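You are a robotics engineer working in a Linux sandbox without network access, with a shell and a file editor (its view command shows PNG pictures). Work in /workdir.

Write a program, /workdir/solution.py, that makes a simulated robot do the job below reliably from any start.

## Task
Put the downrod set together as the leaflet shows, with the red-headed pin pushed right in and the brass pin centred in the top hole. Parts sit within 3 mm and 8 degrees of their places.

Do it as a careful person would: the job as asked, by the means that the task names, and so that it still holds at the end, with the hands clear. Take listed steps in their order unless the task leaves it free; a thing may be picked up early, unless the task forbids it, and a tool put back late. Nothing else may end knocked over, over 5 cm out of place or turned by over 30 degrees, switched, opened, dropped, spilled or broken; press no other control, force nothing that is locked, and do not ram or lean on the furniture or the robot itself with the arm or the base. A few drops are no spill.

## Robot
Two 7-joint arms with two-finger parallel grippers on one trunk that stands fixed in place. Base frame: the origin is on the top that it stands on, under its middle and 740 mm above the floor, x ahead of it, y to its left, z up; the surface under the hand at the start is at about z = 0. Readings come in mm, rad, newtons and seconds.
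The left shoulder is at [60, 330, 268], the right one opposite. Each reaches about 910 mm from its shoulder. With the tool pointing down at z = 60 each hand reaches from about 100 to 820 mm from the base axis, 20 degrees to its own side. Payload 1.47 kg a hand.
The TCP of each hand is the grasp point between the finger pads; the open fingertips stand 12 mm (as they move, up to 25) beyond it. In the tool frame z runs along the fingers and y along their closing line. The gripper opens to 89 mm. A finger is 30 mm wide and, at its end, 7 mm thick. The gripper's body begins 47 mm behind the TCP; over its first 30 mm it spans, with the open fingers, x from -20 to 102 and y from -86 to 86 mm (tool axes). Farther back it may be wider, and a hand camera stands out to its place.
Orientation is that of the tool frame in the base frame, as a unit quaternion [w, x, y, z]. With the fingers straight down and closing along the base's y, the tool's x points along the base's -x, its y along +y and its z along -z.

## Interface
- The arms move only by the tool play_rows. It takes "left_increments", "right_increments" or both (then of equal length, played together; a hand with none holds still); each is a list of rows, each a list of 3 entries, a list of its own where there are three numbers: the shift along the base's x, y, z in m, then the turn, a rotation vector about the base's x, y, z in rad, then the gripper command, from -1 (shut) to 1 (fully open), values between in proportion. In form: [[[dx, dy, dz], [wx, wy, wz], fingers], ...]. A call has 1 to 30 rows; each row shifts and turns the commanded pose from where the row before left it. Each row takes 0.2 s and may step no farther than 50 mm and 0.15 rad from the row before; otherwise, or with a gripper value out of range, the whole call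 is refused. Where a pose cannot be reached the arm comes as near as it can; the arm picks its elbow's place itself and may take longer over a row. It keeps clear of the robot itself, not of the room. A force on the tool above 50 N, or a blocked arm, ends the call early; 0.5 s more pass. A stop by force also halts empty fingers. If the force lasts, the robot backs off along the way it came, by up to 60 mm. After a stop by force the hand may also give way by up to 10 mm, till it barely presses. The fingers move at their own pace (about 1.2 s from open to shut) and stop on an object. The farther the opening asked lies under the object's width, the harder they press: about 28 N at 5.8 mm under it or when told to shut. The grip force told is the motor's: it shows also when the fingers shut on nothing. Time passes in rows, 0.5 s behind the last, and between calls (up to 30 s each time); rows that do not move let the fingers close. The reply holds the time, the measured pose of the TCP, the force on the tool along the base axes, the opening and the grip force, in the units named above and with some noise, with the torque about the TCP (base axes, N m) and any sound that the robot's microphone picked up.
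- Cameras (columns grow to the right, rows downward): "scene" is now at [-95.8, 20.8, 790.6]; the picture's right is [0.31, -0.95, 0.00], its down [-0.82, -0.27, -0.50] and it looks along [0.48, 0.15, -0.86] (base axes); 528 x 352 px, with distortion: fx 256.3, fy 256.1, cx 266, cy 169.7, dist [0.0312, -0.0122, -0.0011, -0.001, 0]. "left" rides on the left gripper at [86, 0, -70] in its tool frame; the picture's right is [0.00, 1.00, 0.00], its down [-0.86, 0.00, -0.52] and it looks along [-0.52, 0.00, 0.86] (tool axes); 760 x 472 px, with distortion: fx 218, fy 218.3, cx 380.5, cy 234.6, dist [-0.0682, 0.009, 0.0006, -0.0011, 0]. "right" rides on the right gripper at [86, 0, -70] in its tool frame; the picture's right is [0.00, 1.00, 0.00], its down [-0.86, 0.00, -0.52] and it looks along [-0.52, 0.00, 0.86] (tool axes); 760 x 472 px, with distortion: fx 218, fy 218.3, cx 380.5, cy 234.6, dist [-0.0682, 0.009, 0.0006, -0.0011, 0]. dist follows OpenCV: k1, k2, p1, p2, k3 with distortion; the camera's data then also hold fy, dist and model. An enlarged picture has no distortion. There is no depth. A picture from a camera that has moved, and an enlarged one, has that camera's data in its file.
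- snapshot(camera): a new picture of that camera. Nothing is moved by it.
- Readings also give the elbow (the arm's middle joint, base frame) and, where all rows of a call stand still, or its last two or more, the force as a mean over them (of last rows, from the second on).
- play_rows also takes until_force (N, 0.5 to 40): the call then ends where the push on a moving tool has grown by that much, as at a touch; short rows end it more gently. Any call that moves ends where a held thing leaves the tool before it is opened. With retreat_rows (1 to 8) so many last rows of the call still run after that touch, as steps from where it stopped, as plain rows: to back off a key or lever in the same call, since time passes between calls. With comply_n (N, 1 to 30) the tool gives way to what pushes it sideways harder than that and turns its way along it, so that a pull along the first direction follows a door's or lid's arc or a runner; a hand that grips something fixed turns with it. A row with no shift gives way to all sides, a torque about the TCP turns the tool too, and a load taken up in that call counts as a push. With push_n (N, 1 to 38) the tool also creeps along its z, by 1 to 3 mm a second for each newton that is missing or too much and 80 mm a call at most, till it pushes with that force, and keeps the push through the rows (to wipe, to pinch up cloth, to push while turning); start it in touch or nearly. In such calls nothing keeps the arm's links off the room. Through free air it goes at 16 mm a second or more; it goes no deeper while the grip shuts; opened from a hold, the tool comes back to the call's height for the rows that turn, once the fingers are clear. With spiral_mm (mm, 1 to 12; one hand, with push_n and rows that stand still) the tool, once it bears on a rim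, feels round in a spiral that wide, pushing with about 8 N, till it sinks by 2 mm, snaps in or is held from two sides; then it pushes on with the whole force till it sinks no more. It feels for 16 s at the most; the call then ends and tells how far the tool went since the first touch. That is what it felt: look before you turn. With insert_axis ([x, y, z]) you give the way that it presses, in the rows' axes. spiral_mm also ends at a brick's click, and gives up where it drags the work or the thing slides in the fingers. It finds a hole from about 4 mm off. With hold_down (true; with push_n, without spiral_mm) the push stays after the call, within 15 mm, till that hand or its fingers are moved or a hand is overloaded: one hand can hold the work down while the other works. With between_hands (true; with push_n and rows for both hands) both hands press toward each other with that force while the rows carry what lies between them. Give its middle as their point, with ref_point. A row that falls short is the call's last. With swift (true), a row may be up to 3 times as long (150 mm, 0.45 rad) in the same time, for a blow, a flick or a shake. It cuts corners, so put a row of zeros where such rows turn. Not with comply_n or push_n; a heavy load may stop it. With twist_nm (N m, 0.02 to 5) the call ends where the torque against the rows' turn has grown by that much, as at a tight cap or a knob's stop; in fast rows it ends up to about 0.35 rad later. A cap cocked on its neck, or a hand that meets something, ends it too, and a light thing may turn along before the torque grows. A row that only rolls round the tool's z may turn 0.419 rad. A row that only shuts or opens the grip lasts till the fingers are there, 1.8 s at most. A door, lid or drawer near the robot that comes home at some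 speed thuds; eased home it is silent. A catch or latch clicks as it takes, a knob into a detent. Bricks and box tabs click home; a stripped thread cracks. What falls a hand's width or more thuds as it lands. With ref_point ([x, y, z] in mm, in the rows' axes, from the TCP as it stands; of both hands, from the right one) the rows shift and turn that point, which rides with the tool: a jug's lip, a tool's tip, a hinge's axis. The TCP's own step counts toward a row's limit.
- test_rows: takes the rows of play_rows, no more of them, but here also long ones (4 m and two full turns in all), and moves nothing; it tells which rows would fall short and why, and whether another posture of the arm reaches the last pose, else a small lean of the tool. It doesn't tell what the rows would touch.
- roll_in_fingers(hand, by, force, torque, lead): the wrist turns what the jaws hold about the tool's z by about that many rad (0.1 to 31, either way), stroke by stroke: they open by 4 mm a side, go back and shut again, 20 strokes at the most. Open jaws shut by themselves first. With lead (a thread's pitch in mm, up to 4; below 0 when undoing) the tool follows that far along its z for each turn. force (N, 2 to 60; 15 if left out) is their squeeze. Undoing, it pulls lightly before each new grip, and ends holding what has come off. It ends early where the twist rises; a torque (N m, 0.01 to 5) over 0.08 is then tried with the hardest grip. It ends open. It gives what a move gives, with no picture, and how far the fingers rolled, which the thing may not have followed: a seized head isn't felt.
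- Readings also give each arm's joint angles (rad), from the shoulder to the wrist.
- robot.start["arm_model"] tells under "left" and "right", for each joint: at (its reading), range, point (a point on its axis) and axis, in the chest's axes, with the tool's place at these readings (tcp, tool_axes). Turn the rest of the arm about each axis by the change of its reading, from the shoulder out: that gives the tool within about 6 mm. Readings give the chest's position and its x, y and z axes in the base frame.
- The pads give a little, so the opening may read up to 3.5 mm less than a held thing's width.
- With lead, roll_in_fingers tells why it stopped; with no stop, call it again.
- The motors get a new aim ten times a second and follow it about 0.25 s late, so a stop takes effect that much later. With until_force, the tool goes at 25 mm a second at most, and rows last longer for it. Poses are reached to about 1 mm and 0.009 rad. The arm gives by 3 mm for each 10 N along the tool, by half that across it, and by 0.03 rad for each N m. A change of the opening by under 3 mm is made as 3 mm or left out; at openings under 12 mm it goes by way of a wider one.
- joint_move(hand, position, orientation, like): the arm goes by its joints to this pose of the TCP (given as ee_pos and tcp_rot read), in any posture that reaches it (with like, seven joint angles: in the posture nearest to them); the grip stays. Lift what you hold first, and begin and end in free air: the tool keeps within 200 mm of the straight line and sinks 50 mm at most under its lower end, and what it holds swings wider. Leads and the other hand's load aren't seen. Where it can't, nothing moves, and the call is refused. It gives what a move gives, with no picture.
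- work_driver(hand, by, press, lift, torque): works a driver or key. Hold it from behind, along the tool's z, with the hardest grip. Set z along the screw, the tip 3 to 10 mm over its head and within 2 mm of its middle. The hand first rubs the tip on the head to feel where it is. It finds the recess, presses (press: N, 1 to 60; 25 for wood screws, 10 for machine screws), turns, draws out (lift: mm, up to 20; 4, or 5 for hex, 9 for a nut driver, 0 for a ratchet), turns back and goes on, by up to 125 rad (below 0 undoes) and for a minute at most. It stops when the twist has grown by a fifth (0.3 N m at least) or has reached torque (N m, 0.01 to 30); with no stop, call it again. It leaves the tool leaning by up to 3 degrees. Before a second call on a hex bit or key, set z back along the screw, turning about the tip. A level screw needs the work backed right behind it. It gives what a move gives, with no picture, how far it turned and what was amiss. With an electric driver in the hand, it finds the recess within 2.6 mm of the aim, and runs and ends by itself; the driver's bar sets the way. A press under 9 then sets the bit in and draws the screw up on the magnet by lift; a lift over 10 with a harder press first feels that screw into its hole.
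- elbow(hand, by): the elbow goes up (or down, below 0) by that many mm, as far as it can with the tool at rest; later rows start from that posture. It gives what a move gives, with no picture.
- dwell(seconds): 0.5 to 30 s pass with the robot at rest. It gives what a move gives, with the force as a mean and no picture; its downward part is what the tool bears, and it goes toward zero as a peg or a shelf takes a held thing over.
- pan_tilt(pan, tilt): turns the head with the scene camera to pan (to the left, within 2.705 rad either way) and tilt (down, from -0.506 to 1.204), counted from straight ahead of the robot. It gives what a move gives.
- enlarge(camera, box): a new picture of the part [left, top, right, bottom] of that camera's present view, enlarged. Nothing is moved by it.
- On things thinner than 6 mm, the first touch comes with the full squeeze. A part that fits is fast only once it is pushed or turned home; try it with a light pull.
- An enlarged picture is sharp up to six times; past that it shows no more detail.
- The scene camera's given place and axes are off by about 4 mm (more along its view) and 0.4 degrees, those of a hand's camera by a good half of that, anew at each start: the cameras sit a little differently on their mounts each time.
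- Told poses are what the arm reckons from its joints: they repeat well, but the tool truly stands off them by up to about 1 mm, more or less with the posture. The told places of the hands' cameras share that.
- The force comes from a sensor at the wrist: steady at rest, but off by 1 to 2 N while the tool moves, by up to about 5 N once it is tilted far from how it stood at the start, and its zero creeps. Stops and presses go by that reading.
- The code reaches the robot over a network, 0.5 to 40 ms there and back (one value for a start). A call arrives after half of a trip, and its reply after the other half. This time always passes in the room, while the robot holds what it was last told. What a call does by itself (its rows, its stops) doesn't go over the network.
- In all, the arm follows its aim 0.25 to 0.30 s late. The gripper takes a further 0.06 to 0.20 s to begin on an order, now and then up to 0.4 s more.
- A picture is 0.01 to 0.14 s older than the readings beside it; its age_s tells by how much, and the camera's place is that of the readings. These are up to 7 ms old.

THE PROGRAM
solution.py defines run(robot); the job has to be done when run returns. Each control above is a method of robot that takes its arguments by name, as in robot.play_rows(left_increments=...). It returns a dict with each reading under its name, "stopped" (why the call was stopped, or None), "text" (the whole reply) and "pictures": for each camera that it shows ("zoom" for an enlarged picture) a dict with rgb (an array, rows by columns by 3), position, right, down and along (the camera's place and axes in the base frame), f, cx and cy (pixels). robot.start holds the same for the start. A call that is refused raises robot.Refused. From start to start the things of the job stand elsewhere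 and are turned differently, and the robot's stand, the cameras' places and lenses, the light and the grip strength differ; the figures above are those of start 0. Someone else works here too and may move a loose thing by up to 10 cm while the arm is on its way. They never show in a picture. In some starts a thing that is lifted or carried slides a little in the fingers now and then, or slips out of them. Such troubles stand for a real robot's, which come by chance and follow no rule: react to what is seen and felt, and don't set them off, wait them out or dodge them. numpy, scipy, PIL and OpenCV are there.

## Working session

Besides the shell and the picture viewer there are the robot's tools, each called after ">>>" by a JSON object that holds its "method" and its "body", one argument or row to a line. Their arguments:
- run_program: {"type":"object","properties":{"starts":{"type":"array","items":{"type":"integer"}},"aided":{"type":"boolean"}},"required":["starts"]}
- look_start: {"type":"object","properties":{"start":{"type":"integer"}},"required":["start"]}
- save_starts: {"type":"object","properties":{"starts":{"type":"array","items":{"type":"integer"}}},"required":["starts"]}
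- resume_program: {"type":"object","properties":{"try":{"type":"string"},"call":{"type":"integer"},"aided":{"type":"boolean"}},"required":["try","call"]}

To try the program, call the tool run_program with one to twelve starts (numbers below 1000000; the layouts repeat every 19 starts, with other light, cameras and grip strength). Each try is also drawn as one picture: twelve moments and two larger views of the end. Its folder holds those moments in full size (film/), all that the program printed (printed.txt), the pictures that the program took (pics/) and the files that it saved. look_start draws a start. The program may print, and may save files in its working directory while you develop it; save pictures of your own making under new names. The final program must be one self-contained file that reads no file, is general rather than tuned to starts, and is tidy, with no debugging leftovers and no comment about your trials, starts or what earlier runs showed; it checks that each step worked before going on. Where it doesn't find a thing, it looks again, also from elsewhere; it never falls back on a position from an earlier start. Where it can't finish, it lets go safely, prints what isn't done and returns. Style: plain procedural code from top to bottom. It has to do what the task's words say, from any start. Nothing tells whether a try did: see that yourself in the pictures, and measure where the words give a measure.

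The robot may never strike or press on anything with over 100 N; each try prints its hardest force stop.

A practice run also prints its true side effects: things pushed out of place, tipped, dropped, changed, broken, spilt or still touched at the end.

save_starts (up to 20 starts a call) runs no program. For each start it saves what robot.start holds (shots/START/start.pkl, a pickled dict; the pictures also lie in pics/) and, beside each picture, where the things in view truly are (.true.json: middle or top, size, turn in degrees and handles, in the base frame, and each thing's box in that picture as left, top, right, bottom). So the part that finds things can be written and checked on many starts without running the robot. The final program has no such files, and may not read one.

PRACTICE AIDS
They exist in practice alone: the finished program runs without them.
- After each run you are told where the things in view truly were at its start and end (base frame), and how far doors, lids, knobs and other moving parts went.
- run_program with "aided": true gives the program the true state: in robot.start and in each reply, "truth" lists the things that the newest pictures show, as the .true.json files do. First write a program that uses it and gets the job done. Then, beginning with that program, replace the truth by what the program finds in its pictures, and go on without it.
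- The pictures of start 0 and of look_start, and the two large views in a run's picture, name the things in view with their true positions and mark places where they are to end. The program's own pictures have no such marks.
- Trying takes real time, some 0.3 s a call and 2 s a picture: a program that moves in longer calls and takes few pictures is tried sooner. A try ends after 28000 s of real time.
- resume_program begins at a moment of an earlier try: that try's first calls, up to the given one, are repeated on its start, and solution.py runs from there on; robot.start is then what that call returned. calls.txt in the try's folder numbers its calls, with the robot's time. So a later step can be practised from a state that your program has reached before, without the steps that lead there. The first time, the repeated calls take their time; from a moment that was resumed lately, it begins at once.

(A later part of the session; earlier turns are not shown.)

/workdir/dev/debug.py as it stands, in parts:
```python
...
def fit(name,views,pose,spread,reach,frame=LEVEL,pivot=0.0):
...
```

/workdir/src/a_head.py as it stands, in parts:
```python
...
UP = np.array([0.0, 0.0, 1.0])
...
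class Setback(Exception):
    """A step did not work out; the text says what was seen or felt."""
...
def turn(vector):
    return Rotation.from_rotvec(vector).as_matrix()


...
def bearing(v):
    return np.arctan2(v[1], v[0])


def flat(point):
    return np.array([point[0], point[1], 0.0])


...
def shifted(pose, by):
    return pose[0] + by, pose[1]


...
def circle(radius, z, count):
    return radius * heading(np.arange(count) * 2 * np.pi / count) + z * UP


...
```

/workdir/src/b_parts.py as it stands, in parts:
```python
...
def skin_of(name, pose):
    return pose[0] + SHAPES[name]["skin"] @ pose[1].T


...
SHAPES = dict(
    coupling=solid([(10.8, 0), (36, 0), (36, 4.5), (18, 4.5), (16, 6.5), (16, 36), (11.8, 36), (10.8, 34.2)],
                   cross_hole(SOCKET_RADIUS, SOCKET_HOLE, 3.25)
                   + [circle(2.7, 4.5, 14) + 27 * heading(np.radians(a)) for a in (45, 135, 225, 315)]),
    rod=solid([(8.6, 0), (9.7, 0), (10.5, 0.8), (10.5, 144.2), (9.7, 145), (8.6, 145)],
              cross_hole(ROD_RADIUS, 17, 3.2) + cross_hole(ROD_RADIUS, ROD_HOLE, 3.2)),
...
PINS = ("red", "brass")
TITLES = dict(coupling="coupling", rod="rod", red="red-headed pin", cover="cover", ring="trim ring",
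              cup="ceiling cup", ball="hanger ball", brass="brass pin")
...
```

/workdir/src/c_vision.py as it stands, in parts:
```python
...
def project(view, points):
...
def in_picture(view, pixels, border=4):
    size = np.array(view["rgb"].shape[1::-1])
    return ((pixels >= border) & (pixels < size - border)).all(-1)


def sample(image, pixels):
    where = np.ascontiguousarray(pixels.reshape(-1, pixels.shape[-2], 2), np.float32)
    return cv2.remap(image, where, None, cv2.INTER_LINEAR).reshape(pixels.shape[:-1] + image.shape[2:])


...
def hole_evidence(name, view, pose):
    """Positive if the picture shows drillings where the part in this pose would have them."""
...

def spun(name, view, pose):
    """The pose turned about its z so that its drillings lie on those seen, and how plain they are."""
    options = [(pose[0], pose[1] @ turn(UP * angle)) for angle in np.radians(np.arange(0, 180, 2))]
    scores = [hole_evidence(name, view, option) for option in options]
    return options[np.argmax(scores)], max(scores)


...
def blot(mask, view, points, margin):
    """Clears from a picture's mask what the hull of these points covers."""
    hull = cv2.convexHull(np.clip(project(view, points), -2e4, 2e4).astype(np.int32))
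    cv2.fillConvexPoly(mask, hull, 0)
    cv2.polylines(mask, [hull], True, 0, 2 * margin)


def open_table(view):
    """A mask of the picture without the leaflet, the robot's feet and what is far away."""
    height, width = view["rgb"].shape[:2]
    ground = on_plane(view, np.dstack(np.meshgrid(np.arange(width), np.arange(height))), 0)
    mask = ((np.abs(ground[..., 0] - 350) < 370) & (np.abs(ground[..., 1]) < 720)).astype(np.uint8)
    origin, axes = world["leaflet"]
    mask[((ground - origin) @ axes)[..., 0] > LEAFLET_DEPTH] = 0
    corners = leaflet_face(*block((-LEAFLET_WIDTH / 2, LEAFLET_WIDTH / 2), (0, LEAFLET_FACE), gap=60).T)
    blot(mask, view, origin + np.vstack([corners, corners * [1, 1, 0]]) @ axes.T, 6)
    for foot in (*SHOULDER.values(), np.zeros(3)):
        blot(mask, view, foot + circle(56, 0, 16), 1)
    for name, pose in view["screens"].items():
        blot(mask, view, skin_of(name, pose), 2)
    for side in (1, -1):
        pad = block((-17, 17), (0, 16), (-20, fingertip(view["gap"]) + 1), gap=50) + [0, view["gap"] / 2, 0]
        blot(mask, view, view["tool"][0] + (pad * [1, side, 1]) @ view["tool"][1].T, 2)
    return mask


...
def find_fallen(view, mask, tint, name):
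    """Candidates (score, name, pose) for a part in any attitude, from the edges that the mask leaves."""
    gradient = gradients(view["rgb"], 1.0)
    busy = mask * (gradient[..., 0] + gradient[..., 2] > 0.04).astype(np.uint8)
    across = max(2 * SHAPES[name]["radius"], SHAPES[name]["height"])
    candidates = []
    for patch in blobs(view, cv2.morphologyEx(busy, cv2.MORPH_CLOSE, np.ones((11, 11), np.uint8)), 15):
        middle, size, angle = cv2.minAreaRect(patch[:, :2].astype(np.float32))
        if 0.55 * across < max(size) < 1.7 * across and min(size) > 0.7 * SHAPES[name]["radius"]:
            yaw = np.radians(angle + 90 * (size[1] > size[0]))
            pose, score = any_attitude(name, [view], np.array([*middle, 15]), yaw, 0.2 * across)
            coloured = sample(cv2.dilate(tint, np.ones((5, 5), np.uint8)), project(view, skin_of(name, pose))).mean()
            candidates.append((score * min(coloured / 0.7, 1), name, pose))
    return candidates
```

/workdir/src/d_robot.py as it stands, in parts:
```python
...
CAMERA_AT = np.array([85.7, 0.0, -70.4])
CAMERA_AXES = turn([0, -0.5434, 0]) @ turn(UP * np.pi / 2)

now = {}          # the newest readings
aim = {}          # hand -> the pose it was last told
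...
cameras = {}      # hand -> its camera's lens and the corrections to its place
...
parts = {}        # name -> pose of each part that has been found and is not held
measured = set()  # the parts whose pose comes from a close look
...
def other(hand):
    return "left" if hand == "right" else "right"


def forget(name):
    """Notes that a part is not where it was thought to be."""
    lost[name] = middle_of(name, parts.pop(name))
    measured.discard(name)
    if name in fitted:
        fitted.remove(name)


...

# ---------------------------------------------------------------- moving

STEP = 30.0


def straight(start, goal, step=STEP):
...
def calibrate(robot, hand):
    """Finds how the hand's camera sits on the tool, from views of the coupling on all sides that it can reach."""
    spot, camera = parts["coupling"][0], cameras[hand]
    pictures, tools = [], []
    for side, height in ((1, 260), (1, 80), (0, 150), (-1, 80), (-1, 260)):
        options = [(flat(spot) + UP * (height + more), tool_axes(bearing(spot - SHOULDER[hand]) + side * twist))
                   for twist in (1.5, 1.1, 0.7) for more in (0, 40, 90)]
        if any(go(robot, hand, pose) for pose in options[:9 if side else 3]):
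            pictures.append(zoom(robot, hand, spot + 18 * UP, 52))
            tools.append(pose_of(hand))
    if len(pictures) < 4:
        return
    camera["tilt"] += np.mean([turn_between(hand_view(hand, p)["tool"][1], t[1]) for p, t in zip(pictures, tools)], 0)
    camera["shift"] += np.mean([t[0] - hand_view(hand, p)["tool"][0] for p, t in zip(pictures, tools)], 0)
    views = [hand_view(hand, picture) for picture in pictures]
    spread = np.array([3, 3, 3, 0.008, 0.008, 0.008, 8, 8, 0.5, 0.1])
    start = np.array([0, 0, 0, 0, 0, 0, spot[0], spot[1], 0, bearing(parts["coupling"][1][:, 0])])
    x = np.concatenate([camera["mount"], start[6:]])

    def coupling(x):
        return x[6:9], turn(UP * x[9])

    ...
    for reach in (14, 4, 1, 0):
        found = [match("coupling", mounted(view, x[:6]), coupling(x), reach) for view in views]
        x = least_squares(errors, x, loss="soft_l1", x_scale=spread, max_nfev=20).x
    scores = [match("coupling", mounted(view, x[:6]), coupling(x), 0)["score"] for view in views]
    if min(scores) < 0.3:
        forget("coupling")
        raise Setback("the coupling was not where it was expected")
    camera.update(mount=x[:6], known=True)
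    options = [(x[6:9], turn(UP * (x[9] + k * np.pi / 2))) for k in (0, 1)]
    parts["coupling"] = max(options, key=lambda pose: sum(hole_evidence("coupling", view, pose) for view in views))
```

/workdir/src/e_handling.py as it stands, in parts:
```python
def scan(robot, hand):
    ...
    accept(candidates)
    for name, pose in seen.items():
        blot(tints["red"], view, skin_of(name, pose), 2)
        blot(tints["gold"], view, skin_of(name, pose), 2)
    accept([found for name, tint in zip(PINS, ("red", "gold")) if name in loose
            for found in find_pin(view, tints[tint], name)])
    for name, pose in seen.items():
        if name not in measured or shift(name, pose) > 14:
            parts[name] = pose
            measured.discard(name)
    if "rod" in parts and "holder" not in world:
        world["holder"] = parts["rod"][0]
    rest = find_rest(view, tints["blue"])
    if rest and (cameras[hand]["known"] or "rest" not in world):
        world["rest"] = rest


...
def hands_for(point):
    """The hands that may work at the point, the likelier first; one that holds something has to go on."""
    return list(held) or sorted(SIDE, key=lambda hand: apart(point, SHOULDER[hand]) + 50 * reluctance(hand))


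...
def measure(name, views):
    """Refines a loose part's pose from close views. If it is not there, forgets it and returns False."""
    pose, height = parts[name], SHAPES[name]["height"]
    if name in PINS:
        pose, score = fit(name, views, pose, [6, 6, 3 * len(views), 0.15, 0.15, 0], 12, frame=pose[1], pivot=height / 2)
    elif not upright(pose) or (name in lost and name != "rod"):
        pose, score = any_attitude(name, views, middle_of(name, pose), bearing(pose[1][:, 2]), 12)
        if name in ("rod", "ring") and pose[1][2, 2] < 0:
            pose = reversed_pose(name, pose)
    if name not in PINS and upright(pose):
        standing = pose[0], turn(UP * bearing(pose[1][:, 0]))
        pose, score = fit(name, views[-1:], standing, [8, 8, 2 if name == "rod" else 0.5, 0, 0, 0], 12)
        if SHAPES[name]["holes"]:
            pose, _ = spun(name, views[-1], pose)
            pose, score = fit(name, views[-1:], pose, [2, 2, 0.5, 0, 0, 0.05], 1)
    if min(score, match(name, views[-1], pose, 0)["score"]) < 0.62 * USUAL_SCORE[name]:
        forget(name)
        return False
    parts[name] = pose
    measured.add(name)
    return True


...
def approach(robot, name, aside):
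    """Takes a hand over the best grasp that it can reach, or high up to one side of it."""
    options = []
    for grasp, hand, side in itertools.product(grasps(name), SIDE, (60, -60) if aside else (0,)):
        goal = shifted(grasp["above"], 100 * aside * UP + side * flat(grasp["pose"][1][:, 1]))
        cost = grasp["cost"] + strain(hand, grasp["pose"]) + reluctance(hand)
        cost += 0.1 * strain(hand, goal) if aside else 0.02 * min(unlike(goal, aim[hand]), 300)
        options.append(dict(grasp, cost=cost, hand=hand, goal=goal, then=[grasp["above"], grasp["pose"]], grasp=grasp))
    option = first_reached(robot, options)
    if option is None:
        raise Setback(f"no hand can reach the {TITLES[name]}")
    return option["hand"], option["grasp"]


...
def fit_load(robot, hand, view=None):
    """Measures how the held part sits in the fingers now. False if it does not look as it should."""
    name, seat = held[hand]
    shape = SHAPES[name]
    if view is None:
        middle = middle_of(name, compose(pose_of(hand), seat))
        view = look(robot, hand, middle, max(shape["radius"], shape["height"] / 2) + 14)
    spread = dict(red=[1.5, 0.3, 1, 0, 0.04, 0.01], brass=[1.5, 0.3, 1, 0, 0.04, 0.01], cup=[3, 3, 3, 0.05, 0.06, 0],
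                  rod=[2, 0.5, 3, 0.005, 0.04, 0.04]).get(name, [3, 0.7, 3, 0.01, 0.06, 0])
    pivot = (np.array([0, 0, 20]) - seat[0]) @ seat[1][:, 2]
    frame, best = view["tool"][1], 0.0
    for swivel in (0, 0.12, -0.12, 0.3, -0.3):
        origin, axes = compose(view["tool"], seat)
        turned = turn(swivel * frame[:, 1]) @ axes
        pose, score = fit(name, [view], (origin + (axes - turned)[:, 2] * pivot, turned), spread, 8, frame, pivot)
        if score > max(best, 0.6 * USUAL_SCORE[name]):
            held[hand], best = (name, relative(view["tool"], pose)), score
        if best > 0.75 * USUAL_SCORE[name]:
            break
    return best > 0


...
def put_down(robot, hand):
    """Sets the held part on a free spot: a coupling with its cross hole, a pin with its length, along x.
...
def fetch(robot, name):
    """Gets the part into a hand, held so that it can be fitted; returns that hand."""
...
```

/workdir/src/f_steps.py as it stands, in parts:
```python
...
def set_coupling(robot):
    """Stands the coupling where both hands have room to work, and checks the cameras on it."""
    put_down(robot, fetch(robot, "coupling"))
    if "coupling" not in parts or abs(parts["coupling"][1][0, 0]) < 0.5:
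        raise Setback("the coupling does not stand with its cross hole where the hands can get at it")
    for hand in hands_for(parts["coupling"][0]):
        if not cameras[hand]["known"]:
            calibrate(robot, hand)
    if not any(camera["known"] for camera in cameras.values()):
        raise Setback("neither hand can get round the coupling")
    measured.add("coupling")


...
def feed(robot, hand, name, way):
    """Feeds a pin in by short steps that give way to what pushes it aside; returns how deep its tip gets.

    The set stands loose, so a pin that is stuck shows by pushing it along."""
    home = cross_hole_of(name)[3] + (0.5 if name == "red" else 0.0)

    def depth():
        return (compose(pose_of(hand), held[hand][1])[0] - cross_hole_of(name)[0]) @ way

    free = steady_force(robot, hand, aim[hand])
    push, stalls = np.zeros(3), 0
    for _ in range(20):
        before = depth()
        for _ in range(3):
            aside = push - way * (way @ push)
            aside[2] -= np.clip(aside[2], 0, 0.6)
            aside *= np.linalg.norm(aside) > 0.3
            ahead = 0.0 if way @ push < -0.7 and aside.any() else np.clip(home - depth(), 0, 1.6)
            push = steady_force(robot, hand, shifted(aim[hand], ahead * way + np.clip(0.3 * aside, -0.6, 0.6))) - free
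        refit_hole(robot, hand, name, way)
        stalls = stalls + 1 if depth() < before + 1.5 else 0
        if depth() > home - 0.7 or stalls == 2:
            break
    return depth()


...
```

```bash
cd /workdir && python3 - <<'EOF'
import re
def sub(path, old, new, count=1):
    s=open(path).read()
    assert s.count(old)>=1, (path, old)
    s=s.replace(old,new,count); open(path,'w').write(s)

# 1 + 2 + 3: measure
sub('src/e_handling.py','''    if name in PINS:
        pose, score = fit(name, views, pose, [6, 6, 3 * len(views), 0.15, 0.15, 0], 12, frame=pose[1], pivot=height / 2)
    elif''','''    if name in PINS:
        pose, score = fit(name, views[:1], pose, [6, 6, 0, 0, 0, 0.15], 12, pivot=height / 2)
        if len(views) > 1:
            pose, score = fit(name, views, pose, [4, 4, 4, 0.1, 0.1, 0], 8, frame=pose[1], pivot=height / 2)
    elif''')
sub('src/e_handling.py','''        standing = pose[0], turn(UP * bearing(pose[1][:, 0]))
        pose, score = fit(name, views[-1:], standing, [8, 8, 2 if name == "rod" else 0.5, 0, 0, 0], 12)
        if SHAPES[name]["holes"]:
            pose, _ = spun(name, views[-1], pose)
            pose, score = fit(name, views[-1:], pose, [2, 2, 0.5, 0, 0, 0.05], 1)
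''','''        rise = 2.0 * (name == "rod")
        standing = pose[0] if rise else flat(pose[0]), turn(UP * bearing(pose[1][:, 0]))
        pose, score = fit(name, views[-1:], standing, [8, 8, rise, 0, 0, 0], 12)
        if SHAPES[name]["holes"]:
            pose, score = fit(name, views[-1:], spun(name, views, pose), [2, 2, rise / 4, 0, 0, 0.05], 1)
''')
sub('src/e_handling.py','''    parts[name] = pose
    measured.add(name)
    return True''','''    parts[name] = shifted(pose, UP * max(-skin_of(name, pose)[:, 2].min(), 0))
    measured.add(name)
    return True''')
sub('src/e_handling.py','''    if option is None:
        raise Setback(f"no hand can reach the {TITLES[name]}")''','''    if option is None:
        forget(name)
        raise Setback(f"no hand can reach the {TITLES[name]}")''')
sub('src/e_handling.py','''    shape = SHAPES[name]
    if view is None:
        middle''','''    shape = SHAPES[name]
    if not cameras[hand]["known"]:
        return True
    if view is None:
        middle''')
sub('src/c_vision.py','''def spun(name, view, pose):
    """The pose turned about its z so that its drillings lie on those seen, and how plain they are."""
    options = [(pose[0], pose[1] @ turn(UP * angle)) for angle in np.radians(np.arange(0, 180, 2))]
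    scores = [hole_evidence(name, view, option) for option in options]
    return options[np.argmax(scores)], max(scores)
''','''def spun(name, views, pose):
    """The pose turned about its z so that its drillings lie on those seen in the last view.

    Between two ways a quarter turn apart, as the coupling's screw holes allow, all the views decide."""
    options = [(pose[0], pose[1] @ turn(UP * angle)) for angle in np.radians(np.arange(0, 180, 2))]
    best = max(options, key=lambda option: hole_evidence(name, views[-1], option))
    return best if name == "rod" else quartered(views, best)


def quartered(views, pose):
    options = [pose, (pose[0], pose[1] @ turn(UP * np.pi / 2))]
    placed = [[fit("coupling", [view], option, [4, 4, 0, 0, 0, 0.02], 4)[0] for view in views] for option in options]
    scores = [sum(hole_evidence("coupling", view, seen) for view, seen in zip(views, poses)) for poses in placed]
    return options[np.argmax(scores)]
''')
sub('src/d_robot.py','''    options = [(x[6:9], turn(UP * (x[9] + k * np.pi / 2))) for k in (0, 1)]
    parts["coupling"] = max(options, key=lambda pose: sum(hole_evidence("coupling", view, pose) for view in views))
''','''    parts["coupling"] = quartered(views, coupling(x))
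    return True
''')
sub('src/d_robot.py','''    if len(pictures) < 4:
        return
''','''    if len(pictures) < 4:
        return False
''')
sub('src/f_steps.py','''    put_down(robot, fetch(robot, "coupling"))
    if "coupling" not in parts or abs(parts["coupling"][1][0, 0]) < 0.5:
        raise Setback("the coupling does not stand with its cross hole where the hands can get at it")
    for hand in hands_for(parts["coupling"][0]):
        if not cameras[hand]["known"]:
            calibrate(robot, hand)
    if not any(camera["known"] for camera in cameras.values()):
        raise Setback("neither hand can get round the coupling")
    measured.add("coupling")
''','''    placer = fetch(robot, "coupling")
    put_down(robot, placer)
    if "coupling" not in parts:
        raise Setback("the coupling does not stand upright yet")
    seen = calibrate(robot, placer)
    if not (seen and cameras[other(placer)]["known"]):
        seen |= calibrate(robot, other(placer))
    if not seen:
        raise Setback("neither hand can get round the coupling")
    if abs(parts["coupling"][1][0, 0]) < 0.5:
        raise Setback("the coupling does not stand with its cross hole where the hands can get at it")
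    measured.add("coupling")
''')
sub('src/f_steps.py','aside *= np.linalg.norm(aside) > 0.3','aside *= np.linalg.norm(aside) > 0.45')
# 5
sub('src/c_vision.py','''            coloured = sample(cv2.dilate(tint, np.ones((5, 5), np.uint8)), project(view, skin_of(name, pose))).mean()
            candidates.append((score * min(coloured / 0.7, 1), name, pose))''','''            pixels = project(view, skin_of(name, pose))
            coloured = sample(cv2.dilate(tint * mask, np.ones((5, 5), np.uint8)), pixels).mean()
            shown = (in_picture(view, pixels) * sample(mask, pixels)).mean()
            candidates.append((score * min(coloured / 0.7, 1) * min(shown / 0.85, 1) ** 2, name, pose))''')
sub('src/c_vision.py','''        blot(mask, view, foot + circle(56, 0, 16), 1)''','''        blot(mask, view, foot + circle(62, 0, 16), 1)''')
sub('src/d_robot.py','''# ---------------------------------------------------------------- moving

STEP = 30.0

''','''# ---------------------------------------------------------------- moving
''')
sub('src/d_robot.py','''CAMERA_AXES = turn([0, -0.5434, 0]) @ turn(UP * np.pi / 2)
''','''CAMERA_AXES = turn([0, -0.5434, 0]) @ turn(UP * np.pi / 2)
STEP = 30.0
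''')
EOF
sed -i 's/if not c.startswith((.find_.,.any_att.)):/if not c.startswith(("find_","any_att","quartered")):/' dev/debug.py
sed -i 's/    _cal(robot,hand); _say(\(.*\))$/    r=_cal(robot,hand); _say(\1); return r/' dev/debug.py
grep -n "_cal(" dev/debug.py; dev/build.sh; cat dev/layouts.py | head -30
```

```text
44:    r=_cal(robot,hand); _say('  cal',hand,cameras[hand]['mount']*[1,1,1,1e3,1e3,1e3],parts['coupling'][0],np.degrees(bearing(parts['coupling'][1][:,0]))); return r
1873 solution.py
import json,glob,numpy as np,cv2,pickle,sys
sys.path.insert(0,'/workdir/dev')
from rect import tile
KEY={'motor coupling':'coupling','short downrod':'rod','red-headed pin':'red','coupling cover':'cover','trim ring':'ring','ceiling cup':'cup','hanger ball':'ball','brass pin':'brass','downrod leaflet':'leaflet'}
def truth(n):
    T={}
    for f in glob.glob(f'/workdir/shots/{n}/pics/*.true.json'):
        for t in json.load(open(f))['things']: T[KEY.get(t['name'],t['name'])]=t
    return T
if __name__=='__main__':
    ims=[]
    for n in range(19):
        T=truth(n); im=np.full((260,380,3),255,np.uint8); s=0.3
        P=lambda p:(int(190-p[1]*s),int(235-p[0]*s))
        for y in(330,-330): cv2.circle(im,P((60,y)),int(60*s),(150,150,150),-1)
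        for k,t in T.items():
            if k in('leaflet','red','brass'):
                a=np.radians(t['yaw']); u=np.array([np.cos(a),np.sin(a)]); v=np.array([-u[1],u[0]]); c=np.array(t['centre'][:2])
                pts=[P(c+i*u*t['size'][0]/2+j*v*t['size'][1]/2) for i,j in((1,1),(1,-1),(-1,-1),(-1,1))]
                cv2.polylines(im,[np.array(pts)],True,dict(leaflet=(0,0,0),red=(0,0,255),brass=(0,160,200))[k],1 if k=='leaflet' else 2)
            else:
                cv2.circle(im,P(t['centre']),int(t['size'][0]/2*s),dict(rod=(255,0,0),coupling=(0,150,0)).get(k,(60,60,60)),2 if k in('rod','coupling') else 1); cv2.putText(im,k[:4],P(t['centre']),0,0.33,(0,0,0),1)
        cv2.putText(im,str(n),(3,14),0,0.5,(255,0,0),1); cv2.rectangle(im,(0,0),(379,259),(0,0,0),1); ims.append(im)
        print(n,{k:[int(x) for x in t['centre'][:2]] for k,t in T.items()})
    cv2.imwrite('/workdir/pics/layouts.png',tile(ims,4))
```

>>> {"method": "run_program", "body": {
  "starts": [0,1,2,3,5,6,7,8,9,10]
}}

```text
start 0: the program ran to its end; ended at 638 s after 428 calls; force stops 0; side effects: none; picture: runs/022_start0/film.png
truly, at the start (base frame, mm): motor coupling middle [408.0, 221.0, 18.0], turned -171.0 degrees; short downrod middle [370.0, 405.0, 73.0], turned -60.0 degrees; red-headed pin middle [428.0, 70.0, 5.0], turned -121.0 degrees; coupling cover middle [204.0, 430.0, 23.0], turned 135.0 degrees; trim ring middle [300.0, 315.0, 6.0], turned 62.0 degrees; ceiling cup middle [410.0, -83.0, 23.0], turned -43.0 degrees; hanger ball middle [190.0, 142.0, 15.0], turned -90.0 degrees; brass pin middle [302.0, 55.0, 6.0], turned -131.0 degrees; downrod leaflet middle [613.0, 196.0, 133.0], turned -93.0 degrees
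truly, at the end (base frame, mm): motor coupling middle [211.0, -111.0, 18.0], turned 176.0 degrees; short downrod middle [211.0, -111.0, 78.0], turned 175.0 degrees; red-headed pin middle [216.0, -111.0, 22.0], turned -4.0 degrees; coupling cover middle [211.0, -111.0, 29.0], turned 136.0 degrees; trim ring middle [211.0, -111.0, 58.0], turned 3.0 degrees; ceiling cup middle [211.0, -111.0, 86.0], turned -28.0 degrees; hanger ball middle [211.0, -111.0, 81.0], turned -90.0 degrees; brass pin middle [211.0, -111.0, 133.0], turned -5.0 degrees
brass pin: the fingers closed to 0 mm, not on the brass pin
brass pin: the brass pin would not go through its hole
The downrod set is together.

start 1: the program ran to its end; ended at 724 s after 501 calls; force stops 0; side effects: none; picture: runs/022_start1/film.png
truly, at the start (base frame, mm): motor coupling middle [355.0, 108.0, 18.0], turned -136.0 degrees; short downrod middle [320.0, 505.0, 73.0], turned -60.0 degrees; red-headed pin middle [175.0, 247.0, 5.0], turned -153.0 degrees; coupling cover middle [381.0, 234.0, 23.0], turned 45.0 degrees; trim ring middle [244.0, 554.0, 6.0], turned 120.0 degrees; ceiling cup middle [204.0, 15.0, 23.0], turned 81.0 degrees; hanger ball middle [280.0, 339.0, 15.0], turned -45.0 degrees; brass pin middle [301.0, 245.0, 3.0], turned 98.0 degrees; downrod leaflet middle [570.0, 238.0, 133.0], turned -91.0 degrees
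truly, at the end (base frame, mm): motor coupling middle [350.0, 111.0, 18.0], turned 180.0 degrees; short downrod middle [350.0, 110.0, 78.0], turned -180.0 degrees; red-headed pin middle [190.0, -132.0, 5.0], turned -178.0 degrees; coupling cover middle [261.0, 199.0, 23.0], turned 48.0 degrees; trim ring middle [244.0, 554.0, 6.0], turned 120.0 degrees; ceiling cup middle [204.0, 15.0, 23.0], turned 81.0 degrees; hanger ball middle [280.0, 339.0, 15.0], turned -45.0 degrees; brass pin middle [301.0, 245.0, 3.0], turned 98.0 degrees; downrod leaflet middle [570.0, 238.0, 133.0], turned -91.0 degrees
coupling: the coupling slipped out of the fingers
red-headed pin: there was no room to bring the red-headed pin to its hole
red-headed pin: there was no room to bring the red-headed pin to its hole
red-headed pin: there was no room to bring the red-headed pin to its hole
red-headed pin: there was no room to bring the red-headed pin to its hole
red-headed pin: there was no room to bring the red-headed pin to its hole
red-headed pin: there was no room to bring the red-headed pin to its hole
red-headed pin: there was no room to bring the red-headed pin to its hole
red-headed pin: there was no room to bring the red-headed pin to its hole
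red-headed pin: there was no room to bring the red-headed pin to its hole
Not done: red-headed pin, cover, trim ring, ceiling cup, hanger ball, brass pin

start 2: the program ran to its end; ended at 538 s after 346 calls; force stops 0; side effects: none; picture: runs/022_start2/film.png
truly, at the start (base frame, mm): motor coupling middle [119.0, 84.0, 18.0], turned 83.0 degrees; short downrod middle [370.0, 455.0, 73.0], turned -60.0 degrees; red-headed pin middle [322.0, 177.0, 5.0], turned 22.0 degrees; coupling cover middle [418.0, 196.0, 23.0], turned -84.0 degrees; trim ring middle [359.0, 362.0, 6.0], turned -142.0 degrees; ceiling cup middle [356.0, -32.0, 23.0], turned 43.0 degrees; hanger ball middle [246.0, 332.0, 15.0], turned -148.0 degrees; brass pin middle [263.0, 257.0, 3.0], turned 166.0 degrees; downrod leaflet middle [616.0, 171.0, 133.0], turned -88.0 degrees
truly, at the end (base frame, mm): motor coupling middle [191.0, -110.0, 18.0], turned 0.0 degrees; short downrod middle [191.0, -110.0, 78.0], turned 180.0 degrees; red-headed pin middle [196.0, -110.0, 22.0], turned -1.0 degrees; coupling cover middle [191.0, -110.0, 29.0], turned -134.0 degrees; trim ring middle [190.0, -110.0, 58.0], turned 140.0 degrees; ceiling cup middle [190.0, -111.0, 86.0], turned 28.0 degrees; hanger ball middle [190.0, -110.0, 81.0], turned 153.0 degrees; brass pin middle [191.0, -111.0, 133.0], turned 0.0 degrees
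The downrod set is together.

start 3: the program ran to its end; ended at 660 s after 415 calls; force stops 0; side effects: none; picture: runs/022_start3/film.png
truly, at the start (base frame, mm): motor coupling middle [227.0, 196.0, 18.0], turned 53.0 degrees; short downrod middle [370.0, 455.0, 73.0], turned -60.0 degrees; red-headed pin middle [106.0, 114.0, 5.0], turned -87.0 degrees; coupling cover middle [291.0, 329.0, 23.0], turned -115.0 degrees; trim ring middle [503.0, 412.0, 6.0], turned 3.0 degrees; ceiling cup middle [409.0, -92.0, 23.0], turned -4.0 degrees; hanger ball middle [418.0, 214.0, 15.0], turned -95.0 degrees; brass pin middle [440.0, 23.0, 3.0], turned 57.0 degrees; downrod leaflet middle [622.0, 146.0, 133.0], turned -91.0 degrees
truly, at the end (base frame, mm): motor coupling middle [211.0, -70.0, 18.0], turned 0.0 degrees; short downrod middle [211.0, -70.0, 78.0], turned 180.0 degrees; coupling cover middle [211.0, -70.0, 29.0], turned -174.0 degrees; trim ring middle [211.0, -70.0, 58.0], turned 14.0 degrees; ceiling cup middle [211.0, -69.0, 86.0], turned 11.0 degrees; hanger ball middle [211.0, -70.0, 81.0], turned -140.0 degrees; brass pin middle [211.0, -69.0, 133.0], turned -180.0 degrees
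rod: the rod slipped out of the fingers
rod: the rod slipped out of the fingers
rod: the rod slipped out of the fingers
trim ring: the trim ring slipped out of the fingers
brass pin: the brass pin slipped out of the fingers
The downrod set is together.

start 5: the program ran to its end; ended at 527 s after 339 calls; force stops 0; side effects: none; picture: runs/022_start5/film.png
truly, at the start (base frame, mm): motor coupling middle [230.0, 341.0, 18.0], turned 80.0 degrees; short downrod middle [370.0, 355.0, 73.0], turned -60.0 degrees; red-headed pin middle [233.0, -134.0, 5.0], turned -26.0 degrees; coupling cover middle [136.0, 130.0, 23.0], turned 108.0 degrees; trim ring middle [173.0, 16.0, 6.0], turned 174.0 degrees; ceiling cup middle [343.0, -154.0, 23.0], turned -1.0 degrees; hanger ball middle [351.0, 176.0, 15.0], turned 52.0 degrees; brass pin middle [271.0, -46.0, 6.0], turned -100.0 degrees; downrod leaflet middle [597.0, 38.0, 133.0], turned -84.0 degrees
truly, at the end (base frame, mm): motor coupling middle [260.0, 94.0, 18.0], turned 1.0 degrees; short downrod middle [260.0, 94.0, 78.0], turned 0.0 degrees; coupling cover middle [260.0, 94.0, 29.0], turned 93.0 degrees; trim ring middle [260.0, 94.0, 58.0], turned 157.0 degrees; ceiling cup middle [259.0, 94.0, 86.0], turned 40.0 degrees; hanger ball middle [260.0, 94.0, 81.0], turned 22.0 degrees; brass pin middle [261.0, 94.0, 133.0], turned 180.0 degrees
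The downrod set is together.

start 6: the program ran to its end; ended at 572 s after 375 calls; force stops 0; side effects: none; picture: runs/022_start6/film.png
truly, at the start (base frame, mm): motor coupling middle [439.0, -144.0, 18.0], turned 145.0 degrees; short downrod middle [223.0, 18.0, 73.0], turned -15.0 degrees; red-headed pin middle [322.0, -409.0, 5.0], turned 17.0 degrees; coupling cover middle [184.0, -272.0, 23.0], turned -127.0 degrees; trim ring middle [320.0, -35.0, 6.0], turned -58.0 degrees; ceiling cup middle [525.0, -385.0, 23.0], turned 124.0 degrees; hanger ball middle [557.0, -522.0, 15.0], turned 147.0 degrees; brass pin middle [310.0, -244.0, 3.0], turned 155.0 degrees; downrod leaflet middle [491.0, 63.0, 133.0], turned -46.0 degrees
truly, at the end (base frame, mm): motor coupling middle [240.0, -130.0, 18.0], turned 179.0 degrees; short downrod middle [240.0, -130.0, 78.0], turned 0.0 degrees; red-headed pin middle [234.0, -130.0, 22.0], turned 179.0 degrees; coupling cover middle [240.0, -129.0, 29.0], turned -161.0 degrees; trim ring middle [240.0, -130.0, 58.0], turned -59.0 degrees; ceiling cup middle [240.0, -130.0, 86.0], turned -116.0 degrees; hanger ball middle [240.0, -130.0, 81.0], turned -76.0 degrees; brass pin middle [241.0, -130.0, 133.0], turned -180.0 degrees; downrod leaflet middle [491.0, 63.0, 133.0], turned -46.0 degrees
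rod: the rod's holes are -4 degrees off, or it is not down
The downrod set is together.

start 7: the program ran to its end; ended at 541 s after 344 calls; force stops 0; side effects: none; picture: runs/022_start7/film.png
truly, at the start (base frame, mm): motor coupling middle [212.0, 96.0, 18.0], turned -106.0 degrees; short downrod middle [370.0, 255.0, 73.0], turned -60.0 degrees; red-headed pin middle [260.0, -115.0, 8.0], turned 177.0 degrees; coupling cover middle [351.0, 104.0, 23.0], turned -83.0 degrees; trim ring middle [161.0, 262.0, 6.0], turned 128.0 degrees; ceiling cup middle [377.0, -161.0, 23.0], turned -60.0 degrees; hanger ball middle [174.0, -109.0, 15.0], turned 143.0 degrees; brass pin middle [389.0, 13.0, 3.0], turned -37.0 degrees; downrod leaflet middle [596.0, -3.0, 133.0], turned -94.0 degrees
truly, at the end (base frame, mm): motor coupling middle [186.0, 119.0, 18.0], turned 180.0 degrees; short downrod middle [186.0, 119.0, 78.0], turned 2.0 degrees; red-headed pin middle [191.0, 119.0, 22.0], turned 1.0 degrees; coupling cover middle [186.0, 119.0, 29.0], turned -12.0 degrees; trim ring middle [186.0, 120.0, 58.0], turned 101.0 degrees; ceiling cup middle [186.0, 120.0, 86.0], turned 180.0 degrees; hanger ball middle [186.0, 120.0, 81.0], turned -113.0 degrees; brass pin middle [185.0, 119.0, 133.0], turned -178.0 degrees
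brass pin: the brass pin slipped out of the fingers
The downrod set is together.

start 8: the program ran to its end; ended at 1108 s after 604 calls; force stops 0; side effects: none; picture: runs/022_start8/film.png
truly, at the start (base frame, mm): motor coupling middle [310.0, 264.0, 18.0], turned -53.0 degrees; short downrod middle [320.0, 505.0, 73.0], turned -60.0 degrees; red-headed pin middle [207.0, -13.0, 5.0], turned 39.0 degrees; coupling cover middle [125.0, 441.0, 23.0], turned 2.0 degrees; trim ring middle [149.0, 225.0, 6.0], turned -144.0 degrees; ceiling cup middle [366.0, 85.0, 23.0], turned -73.0 degrees; hanger ball middle [426.0, 275.0, 15.0], turned 72.0 degrees; downrod leaflet middle [592.0, 300.0, 133.0], turned -93.0 degrees
truly, at the end (base frame, mm): motor coupling middle [187.0, -139.0, 18.0], turned 179.0 degrees; short downrod middle [187.0, -139.0, 78.0], turned 179.0 degrees; red-headed pin middle [193.0, -139.0, 22.0], turned -2.0 degrees; coupling cover middle [187.0, -139.0, 29.0], turned -92.0 degrees; trim ring middle [187.0, -139.0, 58.0], turned 78.0 degrees; ceiling cup middle [187.0, -139.0, 86.0], turned -87.0 degrees; hanger ball middle [187.0, -139.0, 81.0], turned 56.0 degrees; brass pin middle [222.0, -138.0, 84.0], turned 8.0 degrees; downrod leaflet middle [592.0, 300.0, 133.0], turned -93.0 degrees
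rod: the left arm fell short of its pose
rod: the rod does not sit in the fingers as it should
rod: the left arm fell short of its pose
cover: the fingers closed to 0 mm, not on the cover
ceiling cup: the ceiling cup slipped out of the fingers
brass pin: the brass pin slipped out of the fingers
brass pin: the brass pin is not in its hole
brass pin: cannot find the brass pin
brass pin: cannot find the brass pin
Not done: brass pin

start 9: the program ran to its end; ended at 691 s after 462 calls; force stops 0; side effects: none; picture: runs/022_start9/film.png
truly, at the start (base frame, mm): motor coupling middle [112.0, -138.0, 18.0], turned 145.0 degrees; short downrod middle [370.0, 255.0, 73.0], turned -60.0 degrees; red-headed pin middle [262.0, -124.0, 16.0], turned -90.0 degrees; coupling cover middle [494.0, 356.0, 23.0], turned 30.0 degrees; trim ring middle [218.0, 241.0, 6.0], turned 129.0 degrees; ceiling cup middle [184.0, 63.0, 23.0], turned 36.0 degrees; hanger ball middle [447.0, 3.0, 15.0], turned -70.0 degrees; brass pin middle [305.0, 57.0, 3.0], turned -42.0 degrees; downrod leaflet middle [617.0, 3.0, 133.0], turned -90.0 degrees
truly, at the end (base frame, mm): 
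rod: the rod slipped out of the fingers
red-headed pin: there was no room to bring the red-headed pin to its hole
red-headed pin: there was no room to bring the red-headed pin to its hole
red-headed pin: there was no room to bring the red-headed pin to its hole
red-headed pin: there was no room to bring the red-headed pin to its hole
red-headed pin: there was no room to bring the red-headed pin to its hole
red-headed pin: the ceiling cup slipped out of the fingers
red-headed pin: the red-headed pin met something above the table
red-headed pin: the red-headed pin met something above the table
red-headed pin: the red-headed pin met something above the table
the red-headed pin met something above the table
Not done: red-headed pin, cover, trim ring, ceiling cup, hanger ball, brass pin

start 10: the program ran to its end; ended at 537 s after 366 calls; force stops 0; side effects: none; picture: runs/022_start10/film.png
truly, at the start (base frame, mm): motor coupling middle [272.0, 62.0, 18.0], turned -144.0 degrees; short downrod middle [370.0, 255.0, 73.0], turned -60.0 degrees; red-headed pin middle [355.0, 8.0, 5.0], turned 95.0 degrees; coupling cover middle [401.0, -132.0, 23.0], turned 48.0 degrees; trim ring middle [118.0, 198.0, 6.0], turned 38.0 degrees; ceiling cup middle [213.0, -337.0, 23.0], turned -82.0 degrees; hanger ball middle [384.0, -278.0, 15.0], turned 34.0 degrees; brass pin middle [261.0, -54.0, 3.0], turned -43.0 degrees; downrod leaflet middle [581.0, -36.0, 133.0], turned -86.0 degrees
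truly, at the end (base frame, mm): motor coupling middle [264.0, 90.0, 18.0], turned -179.0 degrees; short downrod middle [264.0, 90.0, 78.0], turned 0.0 degrees; red-headed pin middle [258.0, 90.0, 22.0], turned -180.0 degrees; coupling cover middle [264.0, 90.0, 29.0], turned 72.0 degrees; trim ring middle [264.0, 90.0, 58.0], turned 21.0 degrees; ceiling cup middle [264.0, 90.0, 86.0], turned 96.0 degrees; hanger ball middle [264.0, 90.0, 81.0], turned 78.0 degrees; brass pin middle [263.0, 90.0, 133.0], turned 0.0 degrees
red-headed pin: the red-headed pin would not go through its hole
The downrod set is together.
```

```bash
cd /workdir && grep -n "== STEP\|!! SETBACK" runs/022_start1/log.txt | head -20; awk '/== STEP red/{c++} c==1' runs/022_start1/log.txt | cut -c1-200 | head -90
```

```text
7:  23.4 == STEP coupling
25:  56.0 !! SETBACK the coupling slipped out of the fingers
26:  56.0 == STEP coupling
64: 141.4 == STEP rod
90: 185.9 == STEP red
133: 252.6 !! SETBACK there was no room to bring the red-headed pin to its hole
134: 252.6 == STEP red
173: 312.2 !! SETBACK there was no room to bring the red-headed pin to its hole
174: 312.2 == STEP red
212: 367.6 !! SETBACK there was no room to bring the red-headed pin to its hole
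213: 367.6 == STEP red
263: 441.5 !! SETBACK there was no room to bring the red-headed pin to its hole
264: 441.5 == STEP red
302: 492.9 !! SETBACK there was no room to bring the red-headed pin to its hole
303: 492.9 == STEP red
342: 549.7 !! SETBACK there was no room to bring the red-headed pin to its hole
343: 549.7 == STEP red
381: 605.5 !! SETBACK there was no room to bring the red-headed pin to its hole
382: 605.5 == STEP red
420: 662.5 !! SETBACK there was no room to bring the red-headed pin to its hole
 185.9 == STEP red
 189.6 l approach<pick 10 [180.5 178.3 174.6] yaw 29 lean 11 F [-0.2, 0.2, -0.2] w 25.2 q [ 0.4 -0.9  0.5  2.8  0.3  1.4  1.1]  
 190.7   elbow [ 0.7 -0.8  0.2  2.8  0.1  1.3  1.3] [-0.45  0.05 -0.17]
 190.7   scan # 22 {'brass': [301.0, 246.0], 'red': [175.0, 247.0]} (array([239.62, 126.86]), 0)
 190.7   fit red measure<pick # [23] 0.50 at [198.14 255.33   1.8 ] d [-0.29 -0.32  0.  ] rot [ 0. -0.  0.] yaw -158.8
 194.8 l approach<pick 4 [149.1 232.2  74.6] yaw 21 lean 12 F [-0.3, 0.0, -0.2] w 25.2 q [ 1.7 -1.4 -1.1  3.1 -1.   1.6  2. ]  
 196.0   elbow [ 1.4 -1.1 -0.7  3.2 -0.7  1.3  1.8] [-0.28  0.54  0.02]
 196.0   fit red measure<pick # [23] 0.50 at [198.56 255.15   2.68] d [ 0.42 -0.18  0.  ] rot [-0.   -0.   -0.12] yaw -158.9
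 196.0   fit red measure<pick # [23, 24] 0.50 at [198.08 255.63   1.68] d [ 1.02 -0.62  0.16] rot [-0.86 -1.33 -0.  ] yaw -158.8
 196.0   take red {'cost': 6.0, 'room': 25.4, 'direct': 1.0}
 197.3 l move<take 1 [150.8 231.5  75. ] yaw 22 lean 12 F [-0.2, -0.1, -0.1] w 25.2 q [ 1.4 -1.1 -0.7  3.2 -0.7  1.3  1.7]  
 200.3 l feel<take 10 [150.8 231.7  29.8] yaw 22 lean 12 F [-0.3, 0.3, 0.1] w 25.2 q [ 1.6 -1.1 -1.2  3.2 -1.1  1.3  1.9]  
 202.4 l grip<take 2 [150.8 231.7  29.8] yaw 22 lean 12 F [-0.2, 0.2, 0.1] w 12.7 q [ 1.6 -1.1 -1.2  3.2 -1.1  1.3  1.9]  
 203.9 l move<back_off 3 [150.8 231.9  75.5] yaw 22 lean 12 F [0.0, 0.1, -0.2] w 12.7 q [ 1.6 -1.3 -1.   3.1 -0.9  1.5  1.9]  
 203.9   fit red put_down<fit_pin # [25] 0.63 at [197.28 256.53  48.49] d [-0.14  0.26  0.01] rot [-0.    1.54  0.21] yaw -160.7
 210.1 l put_down<fit_pin 21 [ 162.4 -129.2   85.9] yaw -0 lean 2 F [-0.2, 0.2, -0.1] w 12.7 q [ 2.2  0.3 -0.8  2.2  0.4  0.8  1. ]  
 211.1   elbow [ 2.   0.3 -0.6  2.2  0.3  0.7  1.1] [0.21 0.01 0.25]
 211.1   scan # 26 {} (array([239.62, 126.86]), 0)
 211.1   fit red put_down<fit_pin # [27] 0.59 at [ 214.51 -130.16   57.87] d [-0.32  0.05  0.43] rot [ 0.   -0.08  0.07] yaw -119.0
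 212.8 l move<put_down 1 [ 162.7 -129.9   81.2] yaw -0 lean 2 F [-0.2, 0.1, -0.1] w 12.7 q [ 2.   0.3 -0.6  2.2  0.3  0.7  1.1]  
 215.9 l feel<put_down 11 [ 163.  -129.9   32.1] yaw -0 lean 2 F [0.0, 0.1, -0.1] w 12.7 q [ 1.9  0.4 -0.6  2.2  0.4  0.6  1. ]  
 217.7 l grip<let_go 2 [ 163.  -129.9   32.1] yaw 0 lean 2 F [-0.1, 0.2, 0.0] w 22.8 q [ 1.9  0.4 -0.6  2.2  0.4  0.6  1. ]  
 219.4 l move<back_off 4 [ 163.  -130.2   91.8] yaw 0 lean 2 F [-0.3, 0.2, -0.2] w 22.8 q [ 2.   0.3 -0.6  2.2  0.3  0.8  1.1]  
 226.0 l approach<pick 27 [394.7 292.2 206.4] yaw -15 lean 0 F [-0.1, 0.1, -0.1] w 52.1 q [ 1.2 -0.8 -0.9  2.5 -0.6  1.3  0.4]  
 227.5   elbow [ 0.5 -0.5 -0.3  2.5 -0.2  1.1 -0. ] [-0.39  0.13  0.91]
 227.5   scan # 28 {'cover': [380.0, 234.0], 'brass': [300.0, 246.0]} (array([239.97, 126.63]), 0)
 227.5   fit cover measure<pick # [29] 0.63 at [380.42 234.03   0.  ] d [-0.04  0.04  0.  ] rot [0. 0. 0.] yaw 0.0
 230.2 l approach<pick 4 [380.2 234.1 106. ] yaw -15 lean 0 F [0.0, 0.1, 0.0] w 52.1 q [ 0.5 -0.3 -0.3  2.7 -0.1  0.7  0.1]  
 230.2   fit cover measure<pick # [30] 0.62 at [380.36 234.06   0.  ] d [-0.06  0.03  0.  ] rot [0. 0. 0.] yaw 0.0
 230.2   take cover {'cost': 0.0, 'room': 30.0, 'direct': 1.0}
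 231.8 l move<take 1 [380.3 234.1 106.2] yaw -15 lean 0 F [0.1, 0.0, -0.1] w 52.1 q [ 0.5 -0.3 -0.3  2.7 -0.1  0.7  0.1]  
 234.7 l feel<take 10 [380.4 234.4  61.1] yaw -15 lean 0 F [-0.1, 0.2, 0.1] w 52.1 q [ 0.5 -0.1 -0.3  2.7 -0.1  0.5  0.1]  
 236.7 l grip<take 2 [380.5 234.4  61.1] yaw -15 lean 0 F [-0.1, 0.5, 0.1] w 34.1 q [ 0.5 -0.1 -0.3  2.7 -0.1  0.5  0.1]  
 238.2 l move<back_off 3 [380.3 234.1 106. ] yaw -15 lean 0 F [0.0, 0.3, -0.4] w 34.1 q [ 0.5 -0.3 -0.2  2.7 -0.1  0.7  0.1]  
 238.2   fit cover put_down<make_room # [31] 0.65 at [379.96 234.24  45.8 ] d [-0.1   0.03 -0.54] rot [ 0.12 -0.86 -0.  ] yaw -0.1
 243.8 l put_down<make_room 21 [260.4 200.1 116. ] yaw -135 lean 1 F [-0.3, 0.3, -0.6] w 34.1 q [ 0.9 -0.7 -0.4  3.  -0.4  0.9 -1.5]  
 244.8   elbow [ 0.9 -0.7 -0.4  3.  -0.3  0.9 -1.6] [-0.24 -0.17  0.04]
 244.8   scan # 32 {} (array([238.65, 125.7 ]), -1)
 244.8   fit cover put_down<make_room # [33] 0.65 at [260.17 199.51  54.91] d [-0.03 -0.01  0.5 ] rot [ 0.04  0.06 -0.  ] yaw -119.8
 246.4 l move<put_down 1 [260.7 199.9 111.4] yaw -135 lean 1 F [-0.1, 0.3, -0.8] w 34.1 q [ 0.9 -0.7 -0.4  3.  -0.3  0.9 -1.6]  
 249.4 l feel<put_down 10 [260.6 200.   61.6] yaw -135 lean 1 F [-0.6, -0.2, 0.9] w 34.1 q [ 0.9 -0.5 -0.4  3.  -0.3  0.6 -1.6]  
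 250.9 l grip<let_go 2 [260.5 200.   61.6] yaw -135 lean 1 F [-0.4, 0.2, -0.1] w 43.9 q [ 0.9 -0.5 -0.4  3.  -0.3  0.6 -1.6]  
 252.6 l move<back_off 4 [260.9 200.4 121.3] yaw -135 lean 1 F [-0.5, 0.2, -0.2] w 43.9 q [ 0.9 -0.7 -0.4  3.  -0.3  0.9 -1.6]  
 252.6 !! SETBACK there was no room to bring the red-headed pin to its hole
```

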